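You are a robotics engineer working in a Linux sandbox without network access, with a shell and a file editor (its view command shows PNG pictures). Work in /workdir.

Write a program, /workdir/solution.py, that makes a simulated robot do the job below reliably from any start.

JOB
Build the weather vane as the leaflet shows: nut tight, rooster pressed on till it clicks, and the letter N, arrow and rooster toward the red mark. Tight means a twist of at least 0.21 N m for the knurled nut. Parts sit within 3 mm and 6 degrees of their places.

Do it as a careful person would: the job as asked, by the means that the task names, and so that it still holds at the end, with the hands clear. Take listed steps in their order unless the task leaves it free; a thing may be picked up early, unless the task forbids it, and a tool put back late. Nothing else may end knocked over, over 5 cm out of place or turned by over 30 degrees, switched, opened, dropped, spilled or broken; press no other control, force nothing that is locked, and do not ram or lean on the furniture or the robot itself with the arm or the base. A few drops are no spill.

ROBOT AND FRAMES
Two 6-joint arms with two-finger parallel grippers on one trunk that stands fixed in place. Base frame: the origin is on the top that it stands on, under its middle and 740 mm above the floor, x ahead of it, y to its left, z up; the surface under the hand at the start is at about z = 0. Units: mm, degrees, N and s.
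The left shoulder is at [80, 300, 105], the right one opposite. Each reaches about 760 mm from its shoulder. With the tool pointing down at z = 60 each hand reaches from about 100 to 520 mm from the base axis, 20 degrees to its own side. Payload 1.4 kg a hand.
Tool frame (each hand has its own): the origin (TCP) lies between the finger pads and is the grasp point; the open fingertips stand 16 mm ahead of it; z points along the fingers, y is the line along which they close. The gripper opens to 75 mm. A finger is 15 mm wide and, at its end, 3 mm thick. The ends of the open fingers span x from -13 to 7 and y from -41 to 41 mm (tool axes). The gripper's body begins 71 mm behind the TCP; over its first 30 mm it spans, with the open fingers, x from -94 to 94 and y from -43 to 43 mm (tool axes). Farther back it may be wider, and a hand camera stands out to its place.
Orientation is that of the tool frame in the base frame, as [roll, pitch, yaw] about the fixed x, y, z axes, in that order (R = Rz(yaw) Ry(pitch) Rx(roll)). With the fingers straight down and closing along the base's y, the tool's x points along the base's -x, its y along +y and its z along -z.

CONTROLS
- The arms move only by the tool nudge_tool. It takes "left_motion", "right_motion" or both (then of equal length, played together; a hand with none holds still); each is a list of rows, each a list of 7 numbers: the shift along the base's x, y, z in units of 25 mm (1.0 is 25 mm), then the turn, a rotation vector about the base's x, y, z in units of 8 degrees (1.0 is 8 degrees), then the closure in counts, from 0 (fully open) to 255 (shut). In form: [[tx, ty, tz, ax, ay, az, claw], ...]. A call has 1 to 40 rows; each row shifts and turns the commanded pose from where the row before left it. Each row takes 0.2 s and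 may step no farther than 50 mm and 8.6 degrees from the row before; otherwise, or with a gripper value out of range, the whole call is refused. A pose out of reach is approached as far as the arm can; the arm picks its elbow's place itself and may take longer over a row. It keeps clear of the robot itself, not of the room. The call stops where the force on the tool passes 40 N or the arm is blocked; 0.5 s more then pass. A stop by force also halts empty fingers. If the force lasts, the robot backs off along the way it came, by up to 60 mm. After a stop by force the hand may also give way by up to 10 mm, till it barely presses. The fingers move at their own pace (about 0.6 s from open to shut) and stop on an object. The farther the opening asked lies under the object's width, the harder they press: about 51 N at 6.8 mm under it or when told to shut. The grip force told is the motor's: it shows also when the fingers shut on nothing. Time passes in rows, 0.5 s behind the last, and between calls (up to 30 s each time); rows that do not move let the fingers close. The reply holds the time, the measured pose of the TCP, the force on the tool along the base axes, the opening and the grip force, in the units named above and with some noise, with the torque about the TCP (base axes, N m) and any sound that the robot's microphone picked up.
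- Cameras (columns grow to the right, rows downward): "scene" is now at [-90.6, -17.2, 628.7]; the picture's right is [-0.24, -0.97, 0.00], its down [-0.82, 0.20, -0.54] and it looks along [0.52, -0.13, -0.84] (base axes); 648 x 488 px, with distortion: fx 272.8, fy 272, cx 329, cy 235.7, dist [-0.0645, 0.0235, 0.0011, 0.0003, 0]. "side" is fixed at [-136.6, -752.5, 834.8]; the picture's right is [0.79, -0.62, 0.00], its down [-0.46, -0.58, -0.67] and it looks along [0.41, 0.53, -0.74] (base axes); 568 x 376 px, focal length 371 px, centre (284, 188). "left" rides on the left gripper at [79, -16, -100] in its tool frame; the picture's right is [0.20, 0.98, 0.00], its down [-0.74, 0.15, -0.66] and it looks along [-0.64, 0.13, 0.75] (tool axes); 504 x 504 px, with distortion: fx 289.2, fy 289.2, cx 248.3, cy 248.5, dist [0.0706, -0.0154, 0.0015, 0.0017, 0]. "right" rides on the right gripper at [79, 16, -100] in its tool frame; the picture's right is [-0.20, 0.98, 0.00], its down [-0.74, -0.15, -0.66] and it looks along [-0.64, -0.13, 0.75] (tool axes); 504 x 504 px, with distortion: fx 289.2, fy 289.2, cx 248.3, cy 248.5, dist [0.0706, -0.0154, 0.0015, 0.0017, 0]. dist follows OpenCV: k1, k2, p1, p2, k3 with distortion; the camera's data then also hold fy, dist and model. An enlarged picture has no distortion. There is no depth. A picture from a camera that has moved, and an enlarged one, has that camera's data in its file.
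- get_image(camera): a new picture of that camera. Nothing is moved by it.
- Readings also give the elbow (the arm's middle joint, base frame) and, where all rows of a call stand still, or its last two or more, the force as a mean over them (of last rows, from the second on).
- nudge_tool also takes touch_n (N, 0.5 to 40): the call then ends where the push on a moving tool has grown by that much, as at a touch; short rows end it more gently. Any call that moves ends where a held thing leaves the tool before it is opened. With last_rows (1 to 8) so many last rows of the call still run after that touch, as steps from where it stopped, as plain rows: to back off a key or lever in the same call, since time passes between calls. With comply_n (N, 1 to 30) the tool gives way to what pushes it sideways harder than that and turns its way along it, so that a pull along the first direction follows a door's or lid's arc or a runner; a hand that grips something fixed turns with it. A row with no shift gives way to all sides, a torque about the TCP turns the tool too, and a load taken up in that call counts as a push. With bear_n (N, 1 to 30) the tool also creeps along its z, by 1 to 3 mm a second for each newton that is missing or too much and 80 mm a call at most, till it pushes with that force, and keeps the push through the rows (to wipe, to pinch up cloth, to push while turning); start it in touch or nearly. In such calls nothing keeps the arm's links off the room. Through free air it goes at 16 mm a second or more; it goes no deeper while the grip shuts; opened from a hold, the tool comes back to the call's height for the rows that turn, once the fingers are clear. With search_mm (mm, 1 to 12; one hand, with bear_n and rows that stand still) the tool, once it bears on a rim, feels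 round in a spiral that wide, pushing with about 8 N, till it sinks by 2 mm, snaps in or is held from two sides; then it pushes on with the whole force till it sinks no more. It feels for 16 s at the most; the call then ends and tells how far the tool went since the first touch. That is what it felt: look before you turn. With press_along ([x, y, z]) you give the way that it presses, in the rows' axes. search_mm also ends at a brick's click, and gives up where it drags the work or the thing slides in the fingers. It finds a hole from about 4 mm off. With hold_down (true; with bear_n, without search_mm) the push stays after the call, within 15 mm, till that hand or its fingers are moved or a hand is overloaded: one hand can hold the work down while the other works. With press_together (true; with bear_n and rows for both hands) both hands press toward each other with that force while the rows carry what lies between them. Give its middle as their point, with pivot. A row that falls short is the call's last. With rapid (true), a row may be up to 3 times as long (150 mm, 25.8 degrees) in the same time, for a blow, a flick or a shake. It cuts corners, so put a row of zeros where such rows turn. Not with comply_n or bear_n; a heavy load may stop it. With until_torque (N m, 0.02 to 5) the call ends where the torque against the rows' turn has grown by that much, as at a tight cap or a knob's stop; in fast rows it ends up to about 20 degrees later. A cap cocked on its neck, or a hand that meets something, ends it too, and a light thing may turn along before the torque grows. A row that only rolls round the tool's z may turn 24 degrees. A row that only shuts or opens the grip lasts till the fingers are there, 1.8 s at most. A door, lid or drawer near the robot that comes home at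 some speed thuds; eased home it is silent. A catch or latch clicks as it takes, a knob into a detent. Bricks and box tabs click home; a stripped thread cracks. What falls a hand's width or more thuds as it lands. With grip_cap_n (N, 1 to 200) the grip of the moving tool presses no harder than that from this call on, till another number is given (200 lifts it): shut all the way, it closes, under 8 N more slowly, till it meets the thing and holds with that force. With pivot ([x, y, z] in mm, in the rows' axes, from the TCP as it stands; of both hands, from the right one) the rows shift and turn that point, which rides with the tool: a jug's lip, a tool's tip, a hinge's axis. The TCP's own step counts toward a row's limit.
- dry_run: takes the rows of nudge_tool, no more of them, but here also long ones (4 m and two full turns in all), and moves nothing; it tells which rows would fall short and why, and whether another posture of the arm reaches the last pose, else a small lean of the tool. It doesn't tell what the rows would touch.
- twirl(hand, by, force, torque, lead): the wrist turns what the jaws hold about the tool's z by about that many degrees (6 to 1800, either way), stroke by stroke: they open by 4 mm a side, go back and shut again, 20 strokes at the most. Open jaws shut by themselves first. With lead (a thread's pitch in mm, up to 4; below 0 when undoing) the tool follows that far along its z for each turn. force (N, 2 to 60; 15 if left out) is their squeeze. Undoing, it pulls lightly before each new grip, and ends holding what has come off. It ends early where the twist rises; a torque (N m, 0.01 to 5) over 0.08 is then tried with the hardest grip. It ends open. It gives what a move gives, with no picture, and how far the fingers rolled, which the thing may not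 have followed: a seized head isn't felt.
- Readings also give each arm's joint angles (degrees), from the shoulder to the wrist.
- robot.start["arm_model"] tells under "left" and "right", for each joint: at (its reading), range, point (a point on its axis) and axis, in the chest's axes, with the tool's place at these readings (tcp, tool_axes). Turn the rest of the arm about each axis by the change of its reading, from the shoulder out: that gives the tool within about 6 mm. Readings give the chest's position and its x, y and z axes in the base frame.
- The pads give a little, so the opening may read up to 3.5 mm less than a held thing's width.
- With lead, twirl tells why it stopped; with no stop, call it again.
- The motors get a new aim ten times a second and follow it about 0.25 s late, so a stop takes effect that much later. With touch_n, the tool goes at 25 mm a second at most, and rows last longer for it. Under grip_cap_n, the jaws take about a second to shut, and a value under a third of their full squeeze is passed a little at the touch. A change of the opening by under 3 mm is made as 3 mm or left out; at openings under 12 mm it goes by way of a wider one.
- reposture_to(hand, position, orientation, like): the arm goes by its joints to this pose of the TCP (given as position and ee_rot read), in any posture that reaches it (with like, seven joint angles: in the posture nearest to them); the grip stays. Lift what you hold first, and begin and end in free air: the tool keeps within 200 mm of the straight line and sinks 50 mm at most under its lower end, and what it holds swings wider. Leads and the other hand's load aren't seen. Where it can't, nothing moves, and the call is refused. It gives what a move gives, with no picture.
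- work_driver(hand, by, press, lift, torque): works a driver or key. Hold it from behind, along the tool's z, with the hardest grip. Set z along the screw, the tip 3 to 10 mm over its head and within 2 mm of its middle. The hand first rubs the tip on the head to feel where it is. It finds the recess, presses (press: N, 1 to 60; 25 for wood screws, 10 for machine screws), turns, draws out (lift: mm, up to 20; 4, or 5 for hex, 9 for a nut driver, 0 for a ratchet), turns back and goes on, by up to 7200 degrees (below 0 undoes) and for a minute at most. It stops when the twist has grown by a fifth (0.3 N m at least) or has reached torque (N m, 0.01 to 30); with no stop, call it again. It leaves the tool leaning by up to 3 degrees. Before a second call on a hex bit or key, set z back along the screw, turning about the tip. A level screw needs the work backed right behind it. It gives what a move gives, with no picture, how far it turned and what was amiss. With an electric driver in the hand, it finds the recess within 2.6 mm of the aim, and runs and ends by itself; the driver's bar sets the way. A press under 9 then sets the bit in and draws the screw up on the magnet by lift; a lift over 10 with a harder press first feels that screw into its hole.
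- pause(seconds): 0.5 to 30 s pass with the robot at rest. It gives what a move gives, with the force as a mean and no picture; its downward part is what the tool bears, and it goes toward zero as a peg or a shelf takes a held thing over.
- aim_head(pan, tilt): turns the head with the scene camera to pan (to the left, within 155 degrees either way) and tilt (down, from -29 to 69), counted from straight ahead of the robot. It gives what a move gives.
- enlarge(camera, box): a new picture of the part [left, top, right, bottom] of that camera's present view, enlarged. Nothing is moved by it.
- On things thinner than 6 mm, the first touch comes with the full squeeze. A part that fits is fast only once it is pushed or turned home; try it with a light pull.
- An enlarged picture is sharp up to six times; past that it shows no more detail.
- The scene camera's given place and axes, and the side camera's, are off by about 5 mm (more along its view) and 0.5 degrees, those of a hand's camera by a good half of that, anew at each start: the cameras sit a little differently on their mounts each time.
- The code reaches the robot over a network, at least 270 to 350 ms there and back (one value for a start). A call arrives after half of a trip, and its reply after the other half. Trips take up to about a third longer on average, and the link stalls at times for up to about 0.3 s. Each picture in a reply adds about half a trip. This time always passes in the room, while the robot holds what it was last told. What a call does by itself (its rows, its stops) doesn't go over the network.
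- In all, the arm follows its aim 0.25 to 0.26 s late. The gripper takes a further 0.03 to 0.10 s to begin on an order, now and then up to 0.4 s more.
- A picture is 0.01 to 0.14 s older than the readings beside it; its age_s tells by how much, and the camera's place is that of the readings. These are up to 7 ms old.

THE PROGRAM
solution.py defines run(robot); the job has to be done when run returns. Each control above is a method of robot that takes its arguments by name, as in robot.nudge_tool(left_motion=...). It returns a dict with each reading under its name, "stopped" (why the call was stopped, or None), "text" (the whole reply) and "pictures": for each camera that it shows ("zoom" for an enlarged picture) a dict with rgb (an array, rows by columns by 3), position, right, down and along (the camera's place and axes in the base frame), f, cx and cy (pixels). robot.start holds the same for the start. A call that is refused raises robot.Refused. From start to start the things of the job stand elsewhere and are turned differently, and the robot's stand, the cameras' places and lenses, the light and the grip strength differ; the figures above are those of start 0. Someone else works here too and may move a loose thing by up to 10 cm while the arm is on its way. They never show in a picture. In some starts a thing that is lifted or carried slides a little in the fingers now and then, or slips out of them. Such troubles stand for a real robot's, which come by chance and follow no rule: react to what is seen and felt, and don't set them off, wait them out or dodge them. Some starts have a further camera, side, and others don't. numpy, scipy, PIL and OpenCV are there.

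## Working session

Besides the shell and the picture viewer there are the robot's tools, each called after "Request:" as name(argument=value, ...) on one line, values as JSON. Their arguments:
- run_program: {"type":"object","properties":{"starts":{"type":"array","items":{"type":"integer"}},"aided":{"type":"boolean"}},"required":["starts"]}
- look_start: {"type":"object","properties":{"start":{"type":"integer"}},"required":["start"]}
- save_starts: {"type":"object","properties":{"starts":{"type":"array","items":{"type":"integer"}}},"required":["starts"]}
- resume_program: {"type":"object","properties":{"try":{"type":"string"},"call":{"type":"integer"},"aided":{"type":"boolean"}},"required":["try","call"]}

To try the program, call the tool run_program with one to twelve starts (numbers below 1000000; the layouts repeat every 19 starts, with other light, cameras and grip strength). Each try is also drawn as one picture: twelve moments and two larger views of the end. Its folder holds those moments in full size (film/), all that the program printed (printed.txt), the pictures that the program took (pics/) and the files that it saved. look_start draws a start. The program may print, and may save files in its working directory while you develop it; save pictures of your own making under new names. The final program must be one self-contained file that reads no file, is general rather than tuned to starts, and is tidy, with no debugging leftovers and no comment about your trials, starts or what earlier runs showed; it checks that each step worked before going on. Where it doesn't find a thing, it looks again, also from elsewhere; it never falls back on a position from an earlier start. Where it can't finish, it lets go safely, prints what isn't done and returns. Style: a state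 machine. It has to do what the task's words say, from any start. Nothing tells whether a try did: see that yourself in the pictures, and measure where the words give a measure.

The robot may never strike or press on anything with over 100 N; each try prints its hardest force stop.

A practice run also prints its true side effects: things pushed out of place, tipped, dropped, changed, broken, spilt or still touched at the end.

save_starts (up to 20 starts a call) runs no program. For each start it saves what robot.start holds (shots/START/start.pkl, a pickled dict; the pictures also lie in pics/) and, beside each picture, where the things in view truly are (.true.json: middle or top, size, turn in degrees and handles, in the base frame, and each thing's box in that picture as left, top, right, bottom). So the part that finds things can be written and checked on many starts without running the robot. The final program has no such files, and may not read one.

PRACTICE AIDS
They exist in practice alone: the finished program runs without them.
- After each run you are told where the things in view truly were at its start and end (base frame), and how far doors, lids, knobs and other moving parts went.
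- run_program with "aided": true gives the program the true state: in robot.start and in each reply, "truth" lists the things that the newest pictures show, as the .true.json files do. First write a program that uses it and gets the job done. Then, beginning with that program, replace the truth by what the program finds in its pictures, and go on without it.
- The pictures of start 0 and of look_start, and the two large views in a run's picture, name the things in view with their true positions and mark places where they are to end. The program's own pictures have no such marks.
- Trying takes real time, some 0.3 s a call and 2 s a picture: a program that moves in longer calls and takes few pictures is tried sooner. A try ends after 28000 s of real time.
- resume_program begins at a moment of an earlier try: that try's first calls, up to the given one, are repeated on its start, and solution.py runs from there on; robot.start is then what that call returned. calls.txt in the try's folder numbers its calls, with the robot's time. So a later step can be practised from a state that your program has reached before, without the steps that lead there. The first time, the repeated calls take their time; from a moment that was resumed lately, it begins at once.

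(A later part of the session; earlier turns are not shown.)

```bash
cd /workdir; cat src/s30_vision.py src/s32_detect.py
```

```text
# ---------------------------------------------------------------- matching shapes to pictures

class View:
    """One picture, free of distortion, with the camera's pose as the robot gives it."""

    def __init__(self, picture):
        self.given = pose(np.array([picture[axis] for axis in ("right", "down", "along")]).T, picture["position"])
        left, _, right = np.linalg.svd(self.given[:3, :3])
        self.given[:3, :3] = left @ right
        self.focal = np.array([picture["f"], picture.get("fy", picture["f"])])
        self.centre = np.array([picture["cx"], picture["cy"]]) - 0.5
        self.rgb = np.ascontiguousarray(picture["rgb"])
        self.size = np.array(self.rgb.shape[1::-1])
        self.valid = np.ones(self.rgb.shape[:2], np.uint8)
        if "dist" in picture:
            matrix = np.r_[np.c_[np.diag(self.focal), self.centre], [(0, 0, 1)]]
            maps = cv2.initUndistortRectifyMap(matrix, np.array(picture["dist"], float), None, matrix,
                                               tuple(self.size), cv2.CV_32FC1)
            self.rgb = cv2.remap(self.rgb, *maps, cv2.INTER_CUBIC, borderMode=cv2.BORDER_REPLICATE)
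            self.valid = cv2.erode(cv2.remap(self.valid, *maps, cv2.INTER_NEAREST), np.ones((7, 7), np.uint8))
        self._slopes = {}

    def slopes(self, blur):
        """Gradients along columns and rows of the three colours, on a scale that favours dark tones."""
        if blur not in self._slopes:
            tone = cv2.GaussianBlur(np.log(self.rgb.astype(np.float32) + 40), (0, 0), blur)
            self._slopes[blur] = [cv2.Sobel(tone, -1, *axis, ksize=3, scale=blur / 8) for axis in ((1, 0), (0, 1))]
        return self._slopes[blur]

    def responses(self, stride):
        """For twelve directions, how much each pixel (of every stride) looks like an edge across that direction."""
        if ("responses", stride) not in self._slopes:
            gx, gy = (slope[::stride, ::stride] for slope in self.slopes(1.0 if stride == 1 else 0.75 * stride))
            xx, xy, yy = dot(gx, gx), dot(gx, gy), dot(gy, gy)
            maps = []
            for c, s in rz(np.arange(12) * 15)[:, :2, 0].astype(np.float32):
                across = np.maximum(c * c * xx + 2 * c * s * xy + s * s * yy, 0)
                response = np.maximum(np.sqrt(across) - 1.5 * np.sqrt(np.maximum(xx + yy - across, 0)), 0)
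                maps.append(response / (response + 0.06))
            self._slopes["responses", stride] = maps
        return self._slopes["responses", stride]

    def project(self, points):
        """Pixels of points given in the camera's frame."""
        return points[..., :2] / points[..., 2:] * self.focal + self.centre

    def ray(self, pixels):
        return np.concatenate([(pixels - self.centre) / self.focal, np.ones(np.shape(pixels)[:-1] + (1,))], -1)

    def shows(self, pixels, border=3):
        inside = ((pixels > border) & (pixels < self.size - 1 - border)).all(-1)
        x, y = np.moveaxis(np.where(inside[..., None], pixels, 0).astype(int), -1, 0)
        return inside & (self.valid[y, x] > 0)


def sample(image, pixels):
    pixels = pixels.astype(np.float32)
    return cv2.remap(image, pixels[..., 0], pixels[..., 1], cv2.INTER_LINEAR)


class Edges:
    """The edges of one shape that a view should show; poses and faces are given in the camera's frame."""

    def __init__(self, view, shape, where, faces, most=500):
        self.view = view
        points, normals, colours, outer = shape.outline_from(inverse(where)[:3, 3])
        seen = carry(where, points)
        keep = np.flatnonzero(seen[:, 2] > 20)
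        keep = keep[view.shows(view.project(seen[keep]))]
        if len(keep) > 2 * most:
            keep = np.random.default_rng(0).choice(keep, 2 * most, replace=False)
        keep = keep[~hidden(seen[keep], carry(where, shape.faces))][:most if len(keep) == 2 * most else None]
        count = len(keep)
        keep = keep[~hidden(seen[keep], faces)]
        self.unhidden = len(keep) / max(count, 1)
        self.points, self.colours, self.outer = points[keep], colours[keep], outer[keep]
        self.pixels = view.project(seen[keep])
        self.normals = unit((normals[keep] @ where[:3, :3].T)[:, :2] / view.focal)
        self.scale = view.focal[0] / np.median(seen[keep, 2]) if len(keep) else 1.0  # pixels to the mm
        self.dark = self.outer & (self.colours == BLACK)

    def search(self, reach):
        """Finds, along each edge point's normal, where the picture has edges of that direction."""
        blur = 1.0 if reach < 9 else 1.5
        steps = np.arange(-np.ceil(reach) - 1, np.ceil(reach) + 2)
        line = self.pixels[:, None] + self.normals[:, None] * steps[:, None]
        tangent = self.normals[:, None, ::-1] * (1, -1)
        gx, gy = (sum(sample(slope, line + k * tangent) for k in (-1.5, 0, 1.5)) / 3 for slope in self.view.slopes(blur))
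        nx, ny = self.normals.T[:, :, None, None]
        rise = gx * nx + gy * ny
        across, along = norm(rise), norm(gx * ny - gy * nx)
        before, here, after = across[:, :-2], across[:, 1:-1], across[:, 2:]
        peak = (here >= before) & (here > after) & (here > 2 * along[:, 1:-1])
        self.strength = peak * here ** 3 / (here ** 3 + 0.022 ** 3) * (0.5 + here / (here + 0.15))
        self.strength[self.dark[:, None] & (rise[:, 1:-1].sum(-1) < 0)] *= 0.3
        self.offsets = steps[1:-1] + peak * 0.5 * (after - before) / np.maximum(2 * here - before - after, 1e-9)

    def pull(self, where, spread):
        """For the shape at this pose: each point's miss in pixels, its weight, and its slopes for a small motion."""
        seen = carry(where, self.points)
        at = dot(self.view.project(seen) - self.pixels, self.normals)
        misses = self.offsets - at[:, None]
        votes = self.strength * np.exp(-0.5 * (misses / spread) ** 2)
        total = votes.sum(1)
        lateral = self.normals * self.view.focal / seen[:, 2:]
        slope = np.c_[lateral, -dot(lateral, seen[:, :2]) / seen[:, 2]]
        return (dot(votes, misses) / (total + 1e-12), total / (total + 0.3),
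                np.c_[slope, np.cross(seen - where[:3, 3], slope) * DEG])

    def support(self, where):
        """The share of edge points that have an edge of the picture right at them; inner edges count for less."""
        at = dot(self.view.project(carry(where, self.points)) - self.pixels, self.normals)
        close = np.abs(self.offsets - at[:, None]) < max(1.2, 0.4 * self.scale)
        return float(np.average((self.strength * close).max(1) > 0.25, weights=np.where(self.outer, 1, 0.3)))


def best_shift(view, edges, reach):
    """The shift in pixels, up to reach, that lays the edges best on those of the picture, and its score."""
    if len(edges.pixels) < 10:
        return np.zeros(2), 0.0
    stride = int(np.clip(reach / 15, 1, 4))
    span = int(reach / stride) + 1
    bins = np.round(np.arctan2(edges.normals[:, 1], edges.normals[:, 0]) / DEG / 15).astype(int) % 12
    score = np.zeros((2 * span + 1, 2 * span + 1), np.float32)
    for k in np.unique(bins):
        response = np.pad(view.responses(stride)[k], span + 1)
        for x, y in np.round(edges.pixels[bins == k] / stride).astype(int) + 1:
            score += response[y:y + 2 * span + 1, x:x + 2 * span + 1]
    off = np.linspace(-1, 1, 2 * span + 1) ** 2
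    score *= 1 - 0.1 * (off[:, None] + off)
    y, x = np.unravel_index(score.argmax(), score.shape)
    return (np.array([x, y]) - span) * float(stride), float(score.max()) / (len(edges.pixels) + 10)


def model_noise(where):
    """Covariance of the errors that remain when a shape fits a picture, for its pose in the camera's frame."""
    noise = np.diag(np.square([0.12, 0.12, 0.12, 0.15, 0.15, 0.15]))
    noise[:3, :3] += np.outer(where[:3, 3], where[:3, 3]) * 0.004 ** 2
    return noise


class Match:
    """A shape laid on a picture's edges, given its expected pose in the camera's frame and that pose's covariance.

    The result is the pose, the share of edges found, and what the picture tells (information and pull) about it.
    """

    def __init__(self, view, shape, expected, covariance, faces, worth=25):
        self.view, self.shape, self.expected, self.covariance, self.faces = view, shape, expected, covariance, faces
        self.worth, self.prior = worth, np.linalg.inv(covariance)
        self.pose, self.found, self.count = expected, 0.0, 0
        self.information, self.pull = np.zeros((6, 6)), np.zeros(6)
        edges = Edges(view, shape, expected, faces)
        self.unhidden = edges.unhidden
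        if len(edges.points) < 10:
            return
        results = [self.refine(*start) for start in self.starts(edges)]
        most = max(result[3] for result in results)
        best = max(results, key=lambda result: result[0] * min(result[3] / (0.85 * most + 1), 1))
        _, self.pose, self.found, self.count, self.information, self.pull = best

    def distance(self, covariance):
        """By how many standard deviations what was seen differs from the expected pose, were this its covariance."""
        drive = self.pull + self.information @ difference(self.pose, self.expected)
        step = np.linalg.solve(self.information + np.linalg.inv(covariance), drive)
        free = np.linalg.solve(self.information + self.prior, drive)
        return float(np.sqrt(max(drive @ (free - step) + free @ self.prior @ free, 0)))

    def starts(self, edges):
        """Poses to begin from, each with the search distance that it needs."""
        arms = carry(self.expected, edges.points) - self.expected[:3, 3]
        middle = arms.mean(0)
        sight = unit(middle + self.expected[:3, 3])
        across = np.linalg.svd(sight[None])[2][1:]
        motion = np.c_[across, np.cross(middle, across) * DEG]
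        spread = motion @ self.covariance @ motion.T
        gain = self.covariance @ motion.T @ np.linalg.inv(spread + 0.1 * np.eye(2))
        rest = self.covariance - gain @ motion @ self.covariance
        depth = np.sqrt(sight @ rest[:3, :3] @ sight)
        size = np.percentile(norm(arms - middle), 90)
        values, axes = np.linalg.eigh(rest[3:, 3:])
        sway = 0 if self.shape.round and abs(axes[:, 2] @ self.expected[:3, 2]) > 0.9 else np.sqrt(values[2]) * DEG * size
        reach = 3 * np.sqrt(np.linalg.eigvalsh(spread)[1])
        zoom = depth * size / norm(self.expected[:3, 3])
        if max(reach, 3 * sway) < 2.5:
            return [(self.expected, 2.5)]
        count = int(min(2.5 * sway / max(2, size / 25), 12))
        trials = []
        for share in np.linspace(-2.5, 2.5, 2 * count + 1) if count else [0]:
            guess = moved(self.expected, rest[:, 3:] @ axes[:, 2] / np.sqrt(values[2]) * share)
            pixels, score = best_shift(self.view, Edges(self.view, self.shape, guess, self.faces, 200),
                                       min(max(reach, 2) * edges.scale, 200))
            pixel = self.view.project(middle + self.expected[:3, 3])
            step = (self.view.ray(pixel + pixels) - self.view.ray(pixel)) * (middle + self.expected[:3, 3])[2]
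            trials.append((score * (1 - 0.01 * share ** 2), moved(guess, gain @ across @ step)))
        trials.sort(key=lambda trial: -trial[0])
        reach = float(np.clip(2 + 2 * zoom + min(sway, 1.5), 2.5, 8))
        return [(where, reach) for _, where in trials[:2] + [(0, self.expected)]]

    def refine(self, where, reach):
        found, total, drive = 0.0, np.zeros((6, 6)), np.zeros(6)
        for reach in (reach, (reach + 1) / 2, 1.2):
            edges = Edges(self.view, self.shape, where, self.faces)
            if len(edges.points) < 10:
                return -1.0, where, 0.0, 0, total, drive
            pixels = float(np.clip(reach * edges.scale, 3, 40))
            edges.search(pixels)
            for share in (0.6, 0.45, 0.45, 0.3, 0.3, 0.2, 0.2):
                miss, weight, slope = edges.pull(where, max(pixels * share, 0.8))
                weight = weight * min(1, self.worth / (weight.sum() + 1e-9)) / np.hypot(0.4, 0.12 * edges.scale) ** 2
                total, drive = slope.T @ (slope * weight[:, None]), slope.T @ (weight * miss)
                # Blur and glare make a thing look stouter or slimmer all round, which says nothing about its distance.
                link, stout = slope.T @ (weight * edges.outer), weight @ edges.outer + np.hypot(0.4, 0.1 * edges.scale) ** -2
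                total, drive = total - np.outer(link, link) / stout, drive - link * ((weight * miss) @ edges.outer) / stout
                step = np.linalg.solve(total + self.prior, drive + self.prior @ difference(self.expected, where))
                where, drive = moved(where, step), drive - total @ step
            found = edges.support(where)
        off = difference(where, self.expected)
        return found - 0.003 * off @ self.prior @ off, where, found, len(edges.points), total, drive


# ---------------------------------------------------------------- searching a picture by colours

def probes(colour, weight, points, frame=np.eye(4)):
    """Points of a thing that should show a colour or, with a negative weight, should not."""
    points = carry(frame, np.reshape(points, (-1, 3)))
    return np.c_[points, np.full(len(points), colour), np.full(len(points), weight / len(points))]


def circle(radius, z, count=8, start=0):
    return rz(start + np.arange(count) * 360 / count)[..., 0] * radius + z * UP


def grid(*axes):
    return np.stack(np.meshgrid(*axes, indexing="ij"), -1).reshape(-1, len(axes)).astype(float)


class Pattern:
    """How a thing on the table is known by its colours: one point that must match, the turns to try, more points."""

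    def __init__(self, colour, point, turns, spacing, *more):
        self.colour, self.point, self.turns, self.spacing, self.probes = colour, np.array(point), turns, spacing, np.vstack(more)


def round_pattern(colour, radius, z, clear):
    return Pattern(colour, (0, 0, z), [0], 2, probes(colour, 2, circle(0.65 * radius, z)),
                   probes(colour, -1, circle(clear, z, 12)), probes(TABLE, 0.7, circle(clear + 5, z, 12)))


PATTERNS = {
    "base": Pattern(BLACK, (0, 0, 35), range(0, 360, 5), 4, probes(BLACK, 1, circle(27, 19)),
                    probes(RED, 1, [(47, 12, 14), (47, -12, 14), (68, 0, 14)]),
                    probes(WOOD, 2, grid((-76, -55, -25, 0, 25, 55, 76), (-58, 58), 14)),
                    probes(WOOD, -1, np.vstack([grid((-70, 0, 70), (-80, 80), 7), grid((-98, 98), (-50, 0, 50), 7)]))),
    "holder": Pattern(WOOD, (0, 0, 10), range(0, 360, 4), 6, probes(WOOD, 2, grid((-115, -60, 0, 60, 115), (-68, 0, 68), 10)),
                      probes(WOOD, -2, np.vstack([grid((-140, 140), (-50, 0, 50), 5), grid((-90, -30, 30, 90), -90, 5)]))),
    "can": Pattern(GREEN, (0, 0, 100), range(0, 360, 10), 15, probes(GREEN, 2, grid((-85, 0, 85), 0, (10, 70, 140))),
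                   probes(GREEN, 1, grid((-40, 0, 40), (-60, 60), 10)), probes(TABLE, 2, grid((-110, -60, 0, 60, 110), -105, 0)),
                   probes(GREEN, 1, [(-150, 0, 85), (-190, 0, 120), (-230, 0, 165), (20, 0, 285), (130, 0, 150)]),
                   probes(GREEN, -1, [(150, 0, 10), (-150, 0, 10), (-110, 0, 240)])),
    "leaflet": Pattern(WOOD, carry(SHEET, (-150, 212, 0)), range(-180, 0, 2), 5,
                       probes(WOOD, 3, [(-182, 218, 0), (-140, 215, 0), (82, 225, 0), (111, 258, 0), (31, 172, 0), (2, 141, 0),
                                        (102, 58, 0), (142, 58, 0), (102, 32, 0), (142, 32, 0), (-39, 20, 0)], SHEET),
                       probes(WOOD, -3, np.vstack([grid((-100, 30, 70, 180), 45, 0), grid((-195, -110, -40, 45, 125), 240, 0)]), SHEET)),
    "stand": Pattern(WOOD, (0, 0, 10), range(0, 180, 15), 4, probes(WOOD, 2, grid((-27, 0, 27), (-22, 22), 10)),
                     probes(WOOD, -2, circle(56, 5)), probes(COPPER, -1, circle(15, 10)), probes(TABLE, 1, circle(60, 0))),
    "cross": Pattern(BLACK, (0, 0, 12), range(0, 90, 3), 3, probes(BLACK, 2, circle(85, 9, 4)),
                     probes(BLACK, 1, [circle(r, 4, 4) for r in (30, 50, 65)]),
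                     probes(BLACK, -2, [circle(r, 4, 4, 45) for r in (45, 85)])),
    "arrow": Pattern(BLACK, (0, 0, 24), range(0, 360, 3), 3, probes(BLACK, 2, grid((-95, -75, -45, 40, 65, 98, 110), 0, 24)),
                     probes(BLACK, 1, grid((-108, -85, 0), 0, (11, 38))), probes(BLACK, -0.5, grid((75, 125), 0, (8, 41))),
                     probes(BLACK, -2, grid((-100, -45, 45, 70, 125), (-30, 30), 24))),
    "large ball": round_pattern(COPPER, 30, 25, 42), "small ball": round_pattern(COPPER, 20, 16, 27),
    "sleeve": round_pattern(BLACK, 14, 12, 30), "nut": round_pattern(BRASS, 15, 7, 26)}
LOOKS = {"rooster": probes(COPPER, 1, [(-10, 0, 42), (5, 0, 36), (22, 0, 59), (-25, 0, 62)]),
         **{name: probes(BRASS, 0.5, grid(0, 0, (10, 29))) for name in LETTER_OUTLINES}}


def uncovered(view, eye, faces):
    """Which pixels show none of these faces."""
    free = view.valid.copy()
    corners = carry(inverse(eye), faces)
    for triangle in view.project(corners[corners[..., 2].min(1) > 10]):
        cv2.fillConvexPoly(free, np.clip(triangle, -9999, 9999).astype(np.int32), 0)
    return free


def colour_maps(view, eye, free):
    """For each colour, how much each pixel speaks for (1) or against (-1) it; the table's colour counts as neutral."""
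    def above(value, limit, soft):
        return np.clip((value - limit) / soft, -1, 1)

    spots = carry(inverse(eye), grid(np.arange(50, 600, 10), np.arange(-600, 500, 10), 0))
    spots = view.project(spots[spots[:, 2] > 20])
    x, y = spots[view.shows(spots)].astype(int).T
    table = view.rgb[y, x][free[y, x] > 0]
    table = table if len(table) > 50 else view.rgb.reshape(-1, 3)
    bright = table[table.sum(1, dtype=int) >= np.percentile(table.sum(1, dtype=int), 30)]
    if (bright.max(1) < 250).mean() > 0.05:
        bright = bright[bright.max(1) < 250]
    tone = np.log((cv2.GaussianBlur(view.rgb.astype(np.float32), (0, 0), 0.6) + 8) / (np.median(bright, 0) + 8))
    light, red, yellow = tone.mean(-1), tone[..., 0] - tone[..., 1], tone[..., 1] - tone[..., 2]
    maps = np.zeros((TABLE + 1,) + free.shape, np.float32)
    maps[BLACK] = np.minimum(above(-light, 0.6, 0.25), above(-np.abs(red), -0.2, 0.08))
    maps[COPPER] = np.minimum(above(red, 0.23, 0.08), above(yellow, 0.15, 0.1))
    maps[BRASS] = np.minimum(above(yellow - np.maximum(red, 0), 0.2, 0.08), above(red, -0.2, 0.05))
    maps[WOOD] = np.minimum(above(red + yellow, 0.18, 0.1), above(red, 0.03, 0.05))
    maps[RED] = above(red - yellow, 0.28, 0.1)
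    maps[GREEN] = np.minimum(above(-red, 0.25, 0.1), above(-light, 0.2, 0.2))
    maps[TABLE] = np.minimum(above(light, -0.5, 0.2), above(-np.hypot(red, yellow), -0.2, 0.06))
    maps[STEEL] = np.minimum(above(np.abs(light - cv2.blur(light, (15, 15))), 0.08, 0.04), maps[TABLE])
    return maps


def read(view, eye, maps, points, colours):
    """What the colour maps say at these points."""
    seen = carry(inverse(eye), points)
    pixels = view.project(seen)
    inside = view.shows(pixels, 1) & (seen[..., 2] > 20)
    x, y = np.moveaxis(np.where(inside[..., None], pixels + 0.5, 0).astype(int), -1, 0)
    return maps[colours, y, x] * inside


def shoulder_distance(spots):
    return np.min([norm(spots - shoulder) for shoulder in SHOULDER.values()], 0)


def candidates(view, eye, maps, pattern, reach, more=(), count=3):
    """The best places on the table for a pattern, with more probes if any, as (score, pose); a full match scores 1."""
    spots = grid(range(-100, 950, pattern.spacing), range(-950, 950, pattern.spacing), pattern.point[2])
    spots = spots[(read(view, eye, maps, spots, pattern.colour) > 0.1) & (shoulder_distance(spots) < reach)]
    if not len(spots):
        return []
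    points, colours, weights = np.split(np.vstack([pattern.probes, *more]), (3, 4), 1)
    scores = np.array([read(view, eye, maps, spots[:, None] + (points - pattern.point) @ rz(turn).T, colours[:, 0].astype(int))
                       @ weights[:, 0] for turn in pattern.turns]) / np.abs(weights).sum()
    found = []
    while len(found) < count and scores.max() > 0.25:
        best = np.argwhere(scores > scores.max() - 1e-3)
        turn, spot = best[len(best) // 2]
        rot = rz(pattern.turns[turn])
        found.append((float(scores[turn, spot]), pose(rot, spots[spot] - rot @ pattern.point)))
        scores[:, norm(spots - spots[spot]) < 35] = 0
    return found
```

```bash
cd /workdir; cat src/s58_search.py src/s70_job.py
```

```text
# ---------------------------------------------------------------- looking at things and finding them

IN_SLOT = (0.6, 0.6, 0.5, 1.5, 1.5, 2)
TIPPY = {"arrow": np.array([0, 0, 1, 3, 3, 0])}  # on the table it may rest on its hub alone or sink onto its head
REACH = 680  # from a shoulder
OBSTACLES = ("can", "leaflet", "stand")
FOLDED, RAISED = (-25, 92, 70, 0, 0), (20, 45, 70, 0, 0)


def park(rig, arm, swing=40, posture=FOLDED):
    """Takes the arm up high at its own side."""
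    options = np.array([(-SIDE[arm.hand] * (swing + more), *posture) for more in (0, 15, -15, 30, -30)], float)
    joints = options[np.argmax(np.minimum(rig.space(arm).clearance(options), 38))]
    if np.abs(arm.true_joints() - joints).max() > 8:
        rig.travel(arm, forward(arm.hand, joints), None if arm.load else 75)


def look(rig, camera, doubts, around=None, margin=8, least=0.55):
    """One enlarged picture of some things, each with its doubt; returns those that were seen."""
    view = rig.picture(camera, np.vstack([thing.points() for thing in doubts]) if around is None else around, margin)
    return [thing for thing, doubt in doubts.items() if rig.observe(camera, view, thing, doubt, least)]


def facing(camera, point, yaw, tilt, distance, roll=0):
    """The tool pose at which the hand's camera has a point in good view."""
    where = tool_pose((0, 0, 0), yaw, tilt) @ spin(roll)
    return shift(*point - carry(where @ camera.seat(), unit((0, -0.3, 1)) * distance)) @ where


def bearing_of(vector):
    return np.arctan2(vector[1], vector[0]) / DEG


def go_to_see(rig, arm, points, options, costs, postures=()):
    """Takes a free hand's camera to the cheapest of the options (for facing) that shows the points, if any does."""
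    camera = rig.cameras[arm.hand]
    poses = np.array([facing(camera, points.mean(0), *option) for option in options])
    joints = backward(arm.hand, poses)
    space, faces = rig.space(arm, 75, postures), rig.faces(arm)
    best, least = None, np.inf
    for k in np.argsort(costs, kind="stable"):
        if costs[k] < least and joint_room(arm.hand, joints[k]) > 7 and space.clearance(joints[k])[0] > 30:
            eye = inverse(poses[k] @ camera.seat())
            cost = costs[k] + 4 * hidden(carry(eye, points), carry(eye, faces), 25).mean()
            if cost < least:
                best, least = poses[k], cost
    if best is not None:
        rig.travel(arm, best, 75)
        return camera


def views_of(rig, arm, points, *wishes):
    """Takes a hand's camera to views near the wished ones (yaw from straight out, tilt, distance), one after the other."""
    changes = np.vstack([grid((0, -20, 20, -45, 45), (0, -12, 12, -25, 25, 40), (0, 50, 110, 180), 0),
                         grid((-60, -30, 0, 30, 60), (0, 15, 30), (-60, 0, 60), (-100, 100))])
    for wish in wishes:
        options = changes + (*wish, 0) + (bearing_of(points.mean(0) - SHOULDER[arm.hand]), 0, 0, 0)
        if camera := go_to_see(rig, arm, points, options, norm(changes / (20, 12, 50, 30))):
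            yield camera


def close_views(rig, points, *wishes):
    """Views of the points by the hand that is better placed for it, or else by the other."""
    camera = None
    for arm in sorted(rig.arms.values(), key=lambda arm: abs(norm(points.mean(0) - SHOULDER[arm.hand]) - 370)):
        if camera is None:
            park(rig, rig.other(arm))
            for camera in views_of(rig, arm, points, *wishes):
                yield camera


def all_views(rig, things):
    """Cameras on the table: the head's, with the arms at several places so that nothing stays behind them, and the hands'."""
    for aside in (None, (40, FOLDED), (15, RAISED), (85, FOLDED)):
        for arm in rig.arms.values() if aside else ():
            park(rig, arm, *aside)
        for pan in (-15, -60, 35):
            rig.note(rig.robot.aim_head(pan=pan, tilt=58))
            yield rig.cameras["scene"]
        for thing in things if aside else ():
            if thing.lost and thing.hint:
                thing.hint = 0
                yield from close_views(rig, thing.points(), (0, 10, 330))
    for shoulder, bearing, reach in itertools.product(SHOULDER.values(), (-80, -40, 0, 40, 80), (420, 220)):
        yield from close_views(rig, shoulder * (1, 1, 0) + rz(bearing)[:, 0] * reach + circle(60, 20), (0, 15, 330))


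def scan(rig, camera, things):
    """Searches one wide picture for things that stand on the table; each find is checked in an enlarged picture."""
    view, eye = rig.picture(camera), camera.pose()
    maps = colour_maps(view, eye, uncovered(view, eye, rig.faces()))
    for thing in things:
        obstacle = thing.name in OBSTACLES
        more = [np.c_[carry(other.anchor, LOOKS[name][:, :3]), LOOKS[name][:, 3:]]
                for name, other in rig.things.items() if other.parent is thing and name in LOOKS]
        free = maps * uncovered(view, eye, rig.faces())
        for score, where in candidates(view, eye, free, PATTERNS[thing.name], np.inf if obstacle else REACH, more):
            if score > (0.7 if obstacle else 0.55):
                before = thing.anchor
                thing.put(None, where, ON_TABLE + TIPPY.get(thing.name, 0))
                if obstacle or look(rig, camera, {thing: None}, margin=25, least=0.42 if more and score > 0.75 else 0.5):
                    rig.belief.loosen(thing.name, (3, 3, 0.3, 0.1, 0.1, 0.7))
                    break
                thing.anchor, thing.lost = before, True
            if not obstacle:
                thing.suspect(where, score)
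        if not thing.lost and not obstacle:
            rig.fence.admit(thing.pose()[:3, 3])


def search(rig, things, first=()):
    """Looks for lost things, with the first cameras and then from ever more places; obstacles may well be absent."""
    for count, camera in enumerate(itertools.chain(first, all_views(rig, things))):
        scan(rig, camera, [thing for thing in things if thing.lost])
        missing = [thing.name for thing in things if thing.lost and (thing.name not in OBSTACLES or count < 5)]
        if not missing:
            return
    raise Trouble("nowhere to be seen: " + ", ".join(missing))


def redness(view, eye, faces, base):
    """How red a picture is where the mark of a base with this pose would be, beside its white letter."""
    points = carry(eye @ base, grid((44, 46), (-14, -12, 12, 14), 14).tolist() + [(x, 0, 14) for x in (70, 72, 74)])
    points = points[view.shows(view.project(points)) & ~hidden(points, faces)]
    if len(points) < 3:
        return np.nan
    red, green, blue = np.log(sample(view.rgb, view.project(points)[None])[0] + 8.0).T
    return np.median(red - 2 * green + blue)


def calibrate(rig):
    """Learns the arms' errors by looking at the base from several sides, and makes sure on which side its red mark is."""
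    base, north = rig.things["base"], 0
    for arm in rig.arms.values():
        mounted, seen = False, 0
        park(rig, rig.other(arm))
        for camera in views_of(rig, arm, carry(base.pose(), circle(40, 20)),
                               (0, 15, 260), (-55, 15, 230), (0, 45, 220), (55, 15, 230), (0, -10, 230)):
            mounted = mounted or rig.calibrate_camera(arm)
            view = rig.picture(camera, base.points(), 15 if seen else 50)
            if rig.observe(camera, view, base, least=0.5):
                seen += 1
                eye = inverse(camera.pose())
                here, there = (redness(view, eye, carry(eye, rig.faces()), base.pose() @ spin(turn)) for turn in (0, 180))
                north += np.nan_to_num(here - there)
        if seen < 2:
            raise Trouble(f"the {arm.hand} hand's camera did not find the base")
    if north < 0:
        base.pass_to(None, spin(180))


# ---------------------------------------------------------------- the job

DITHER = np.array([(0, 0), (0, 0), (1.5, 0), (-1.5, 0), (0, 1.5), (0, -1.5)])
MOST_TRIES = 14  # for one step of the leaflet; then the part is put away


class Job:
    """The state machine: each state does one step, checks it, and returns the next state."""

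    def __init__(self, robot):
        self.rig, self.todo = Rig(robot), list(PARTS.values())
        self.home = self.survey  # where to go on after a setback
        self.tries, self.shunned, self.hitches = 0, [], 0
        self.leg = self.origin = self.cameras = self.spot = None
        for name, slot in SLOTS.items():
            self.rig.things[name].put(self.rig.things["holder"], slot, IN_SLOT, PARTS[name].entry)

    def run(self, state):
        while state:
            try:
                state = state()
            except (Trouble, self.rig.robot.Refused) as trouble:
                print(f"{state.__name__}: {trouble}")
                self.tries += 1
                state = None if state in (self.give_up, self.finish) else self.recover

    @property
    def part(self):
        return self.todo[0]

    @property
    def thing(self):
        return self.rig.things[self.part.name]

    def goal(self):
        """The part's place; the arrow may go on at any heading."""
        part = self.part
        turns = {turn: abs(wrap(turn)) / 180 for turn in ANY_TURN} if part.name == "arrow" else dict.fromkeys(part.same, 0)
        return Berth(self.rig.things[part.host], part.seat, part.entry, turns, True)

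    def way(self):
        return Way(self.rig, self.part, self.shunned)

    def seated(self):
        if self.thing.parent is not self.rig.things[self.part.host]:
            return False
        if self.part.name == "rooster":
            return self.rig.clicked
        off = inverse(self.part.seat) @ self.thing.relative()
        return norm(off[:2, 3]) < 3 and lean(off) < 6 and off[2, 3] < (6 if self.part.name == "nut" else 3)

    def wake(self):
        for arm in self.rig.arms.values():
            yaw = bearing_of(arm.read[:3, 3] - SHOULDER[arm.hand])
            raised = tool_pose((*arm.read[:2, 3] - 20 * rz(yaw)[:2, 0], 270), yaw, 35)
            self.rig.glide(arm, shift(z=20) @ arm.pose(), raised)
        return self.survey

    def survey(self):
        search(self.rig, [self.rig.things[name] for name in PATTERNS])
        calibrate(self.rig)
        self.home = self.choose
        return self.choose

    def choose(self):
        """Decides what the part at hand needs next."""
        if self.tries > MOST_TRIES:
            return self.give_up
        if not self.thing.known():
            return self.find
        if self.seated():
            return {"nut": self.tighten, "rooster": self.point}.get(self.part.name, self.next_step)
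        self.tries += 1
        if self.part.name == "rooster" and not isinstance(self.thing.parent, Arm):
            return self.offer_arrow
        return self.pick

    def find(self):
        """Looks for a lost part in the berths near where it was lost, and then all over the table."""
        rig, thing, holder = self.rig, self.thing, self.rig.things["holder"]
        leg = self.leg or Leg()
        cameras = [rig.cameras[leg.arm.hand]] if leg.arm else []
        berths = [(berth, turn) for berth, turn in ((leg.berth, leg.turn), (self.origin, 0))
                  if berth and berth.host and norm((berth.pose()[:3, 3] - self.spot)[:2]) < 30]
        if thing.parent is holder:
            holder.lost, holder.hint = True, 1
            search(rig, [holder], cameras)
        for berth, turn in berths:
            berth.receive(thing, turn)
            if confirm(rig, thing, []):
                return self.choose
        hunt(rig, self.part, self.spot, cameras)
        return self.choose

    def offer_arrow(self):
        """Turns the arrow to where the rooster can best be brought to it."""
        arrow, least, best = self.rig.things["arrow"], np.inf, 0
        anchor, way = arrow.anchor, self.way()
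        for turn in sorted(range(-180, 180, 15), key=abs):
            arrow.anchor, effort = anchor @ spin(turn), (turn != 0) * 0.5 + abs(turn) / 200
            if (cost := way.first_leg(self.goal(), least - effort).cost + effort) < least:
                least, best = cost, turn
        arrow.anchor = anchor
        swing(self.rig, heading_on_base(self.rig, arrow) + best, 3.5)
        return self.pick

    def pick(self):
        rig, thing = self.rig, self.thing
        self.spot, in_hand = thing.pose()[:3, 3], isinstance(thing.parent, Arm)
        self.origin = None if in_hand else Berth(thing.parent, thing.relative(), thing.entry, {0: 0})
        if not (leg := self.way().next_leg(self.goal())):
            thing.lost = not in_hand
            raise Trouble(f"no hand can bring the {thing.name} to its place")
        self.leg = leg
        if not in_hand:
            park(rig, rig.other(leg.arm))
        reach_for(rig, thing, self.leg)
        take(rig, thing, self.leg)
        self.hitches = 0
        return self.carry

    def carry(self):
        """Takes the part over its berth or, where this hold does not serve for that, over a resting place."""
        rig, arm = self.rig, self.leg.arm
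        wanted = [self.leg.berth] if self.hitches < 2 and self.tries <= MOST_TRIES else []
        look_at_load(rig, arm)
        self.leg = plan_placing(rig, self.leg, itertools.chain(wanted, resting_places(rig, self.part, True)))
        park(rig, rig.other(arm))
        rig.travel(arm, goal_of(self.leg, self.leg.berth.entry + HOVER))
        if self.leg.berth.aloft:
            return self.choose
        self.cameras = watch(rig, self.leg) if self.leg.berth.host else [rig.cameras[arm.hand]]
        return self.insert if self.leg.berth.host else self.set_down

    def set_down(self):
        look_at_load(self.rig, self.leg.arm)
        self.rig.settle(self.leg.arm, goal_of(self.leg, 6))
        lower(self.rig, self.leg)
        return self.release

    def insert(self):
        """Lines the part up and lowers it until it is seen to have gone in."""
        rig, leg, berth = self.rig, self.leg, self.leg.berth
        rig.clicked = False
        for aside in near_side(leg) + DITHER:
            line_up(rig, leg, self.cameras, berth.entry + 4, aside)
            lower(rig, leg, aside)
            inspect(rig, leg, self.cameras)
            if rig.clicked or norm(offset(leg)[:2]) < 3.5 and offset(leg)[2] < berth.deep_enough(leg.hold):
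                return self.click if berth.final and self.part.name == "rooster" else self.release
            rig.relax(leg.arm)
            lift_clear(rig, leg.arm, berth, 7)
        raise Trouble(f"the {self.part.name} does not go in")

    def click(self):
        press(self.rig, self.leg.arm)
        if not self.rig.clicked:
            raise Trouble("the rooster did not click")
        return self.release

    def release(self):
        self.spot = self.thing.pose()[:3, 3]
        let_go(self.rig, self.leg)
        return self.check

    def check(self):
        if not confirm(self.rig, self.thing, self.cameras):
            self.thing.forget()
            raise Trouble(f"the {self.thing.name} is not where it was put")
        return self.choose

    def tighten(self):
        tighten(self.rig)
        return self.next_step

    def point(self):
        """Turns the arrow to the red mark, and makes sure that it stays there when the hands have left."""
        arrow = self.thing.parent
        self.thing.put(arrow, self.part.seat, np.full(6, 0.4), self.part.entry)
        swing(self.rig, 0, 1.8)
        self.finish()
        if not confirm(self.rig, arrow, []) or abs(heading_on_base(self.rig, arrow)) > 3.2:
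            raise Trouble("the arrow does not point to the red mark")
        return self.next_step

    def next_step(self):
        self.todo.pop(0)
        self.tries, self.shunned, self.leg = 0, [], None
        return self.choose if self.todo else self.finish

    def finish(self):
        for arm in self.rig.arms.values():
            park(self.rig, arm)

    def recover(self):
        """Gets the arms out of any push, and goes on with what they still hold."""
        if self.tries > MOST_TRIES + 4:
            return self.give_up
        for arm in self.rig.arms.values():
            if arm.load and not arm.holding():
                self.spot = arm.load.pose()[:3, 3]
                arm.load.forget()
                arm.load = None
            self.rig.relax(arm)
        if not self.leg:
            return self.home
        self.shunned.append(self.leg)
        self.hitches += 1
        if not self.leg.arm.load:
            return self.home
        if self.rig.clicked and self.part.name == "rooster":
            return self.release
        for berth in filter(None, (self.origin, self.leg.berth)):
            lift_clear(self.rig, self.leg.arm, berth)
        return self.carry

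    def give_up(self):
        """Says what remains to be done; a part that could not be put away is lowered until it touches, and let go."""
        print("Not done:", ", ".join(part.name for part in self.todo))
        for arm in self.rig.arms.values():
            if arm.load:
                self.rig.glide(arm, shift(z=-arm.load.points()[:, 2].min()) @ arm.pose(), mm=5, touch_n=10)
                self.rig.relax(arm)
                withdraw(self.rig, arm)
        return self.finish


def run(robot):
    job = Job(robot)
    job.run(job.wake)
```

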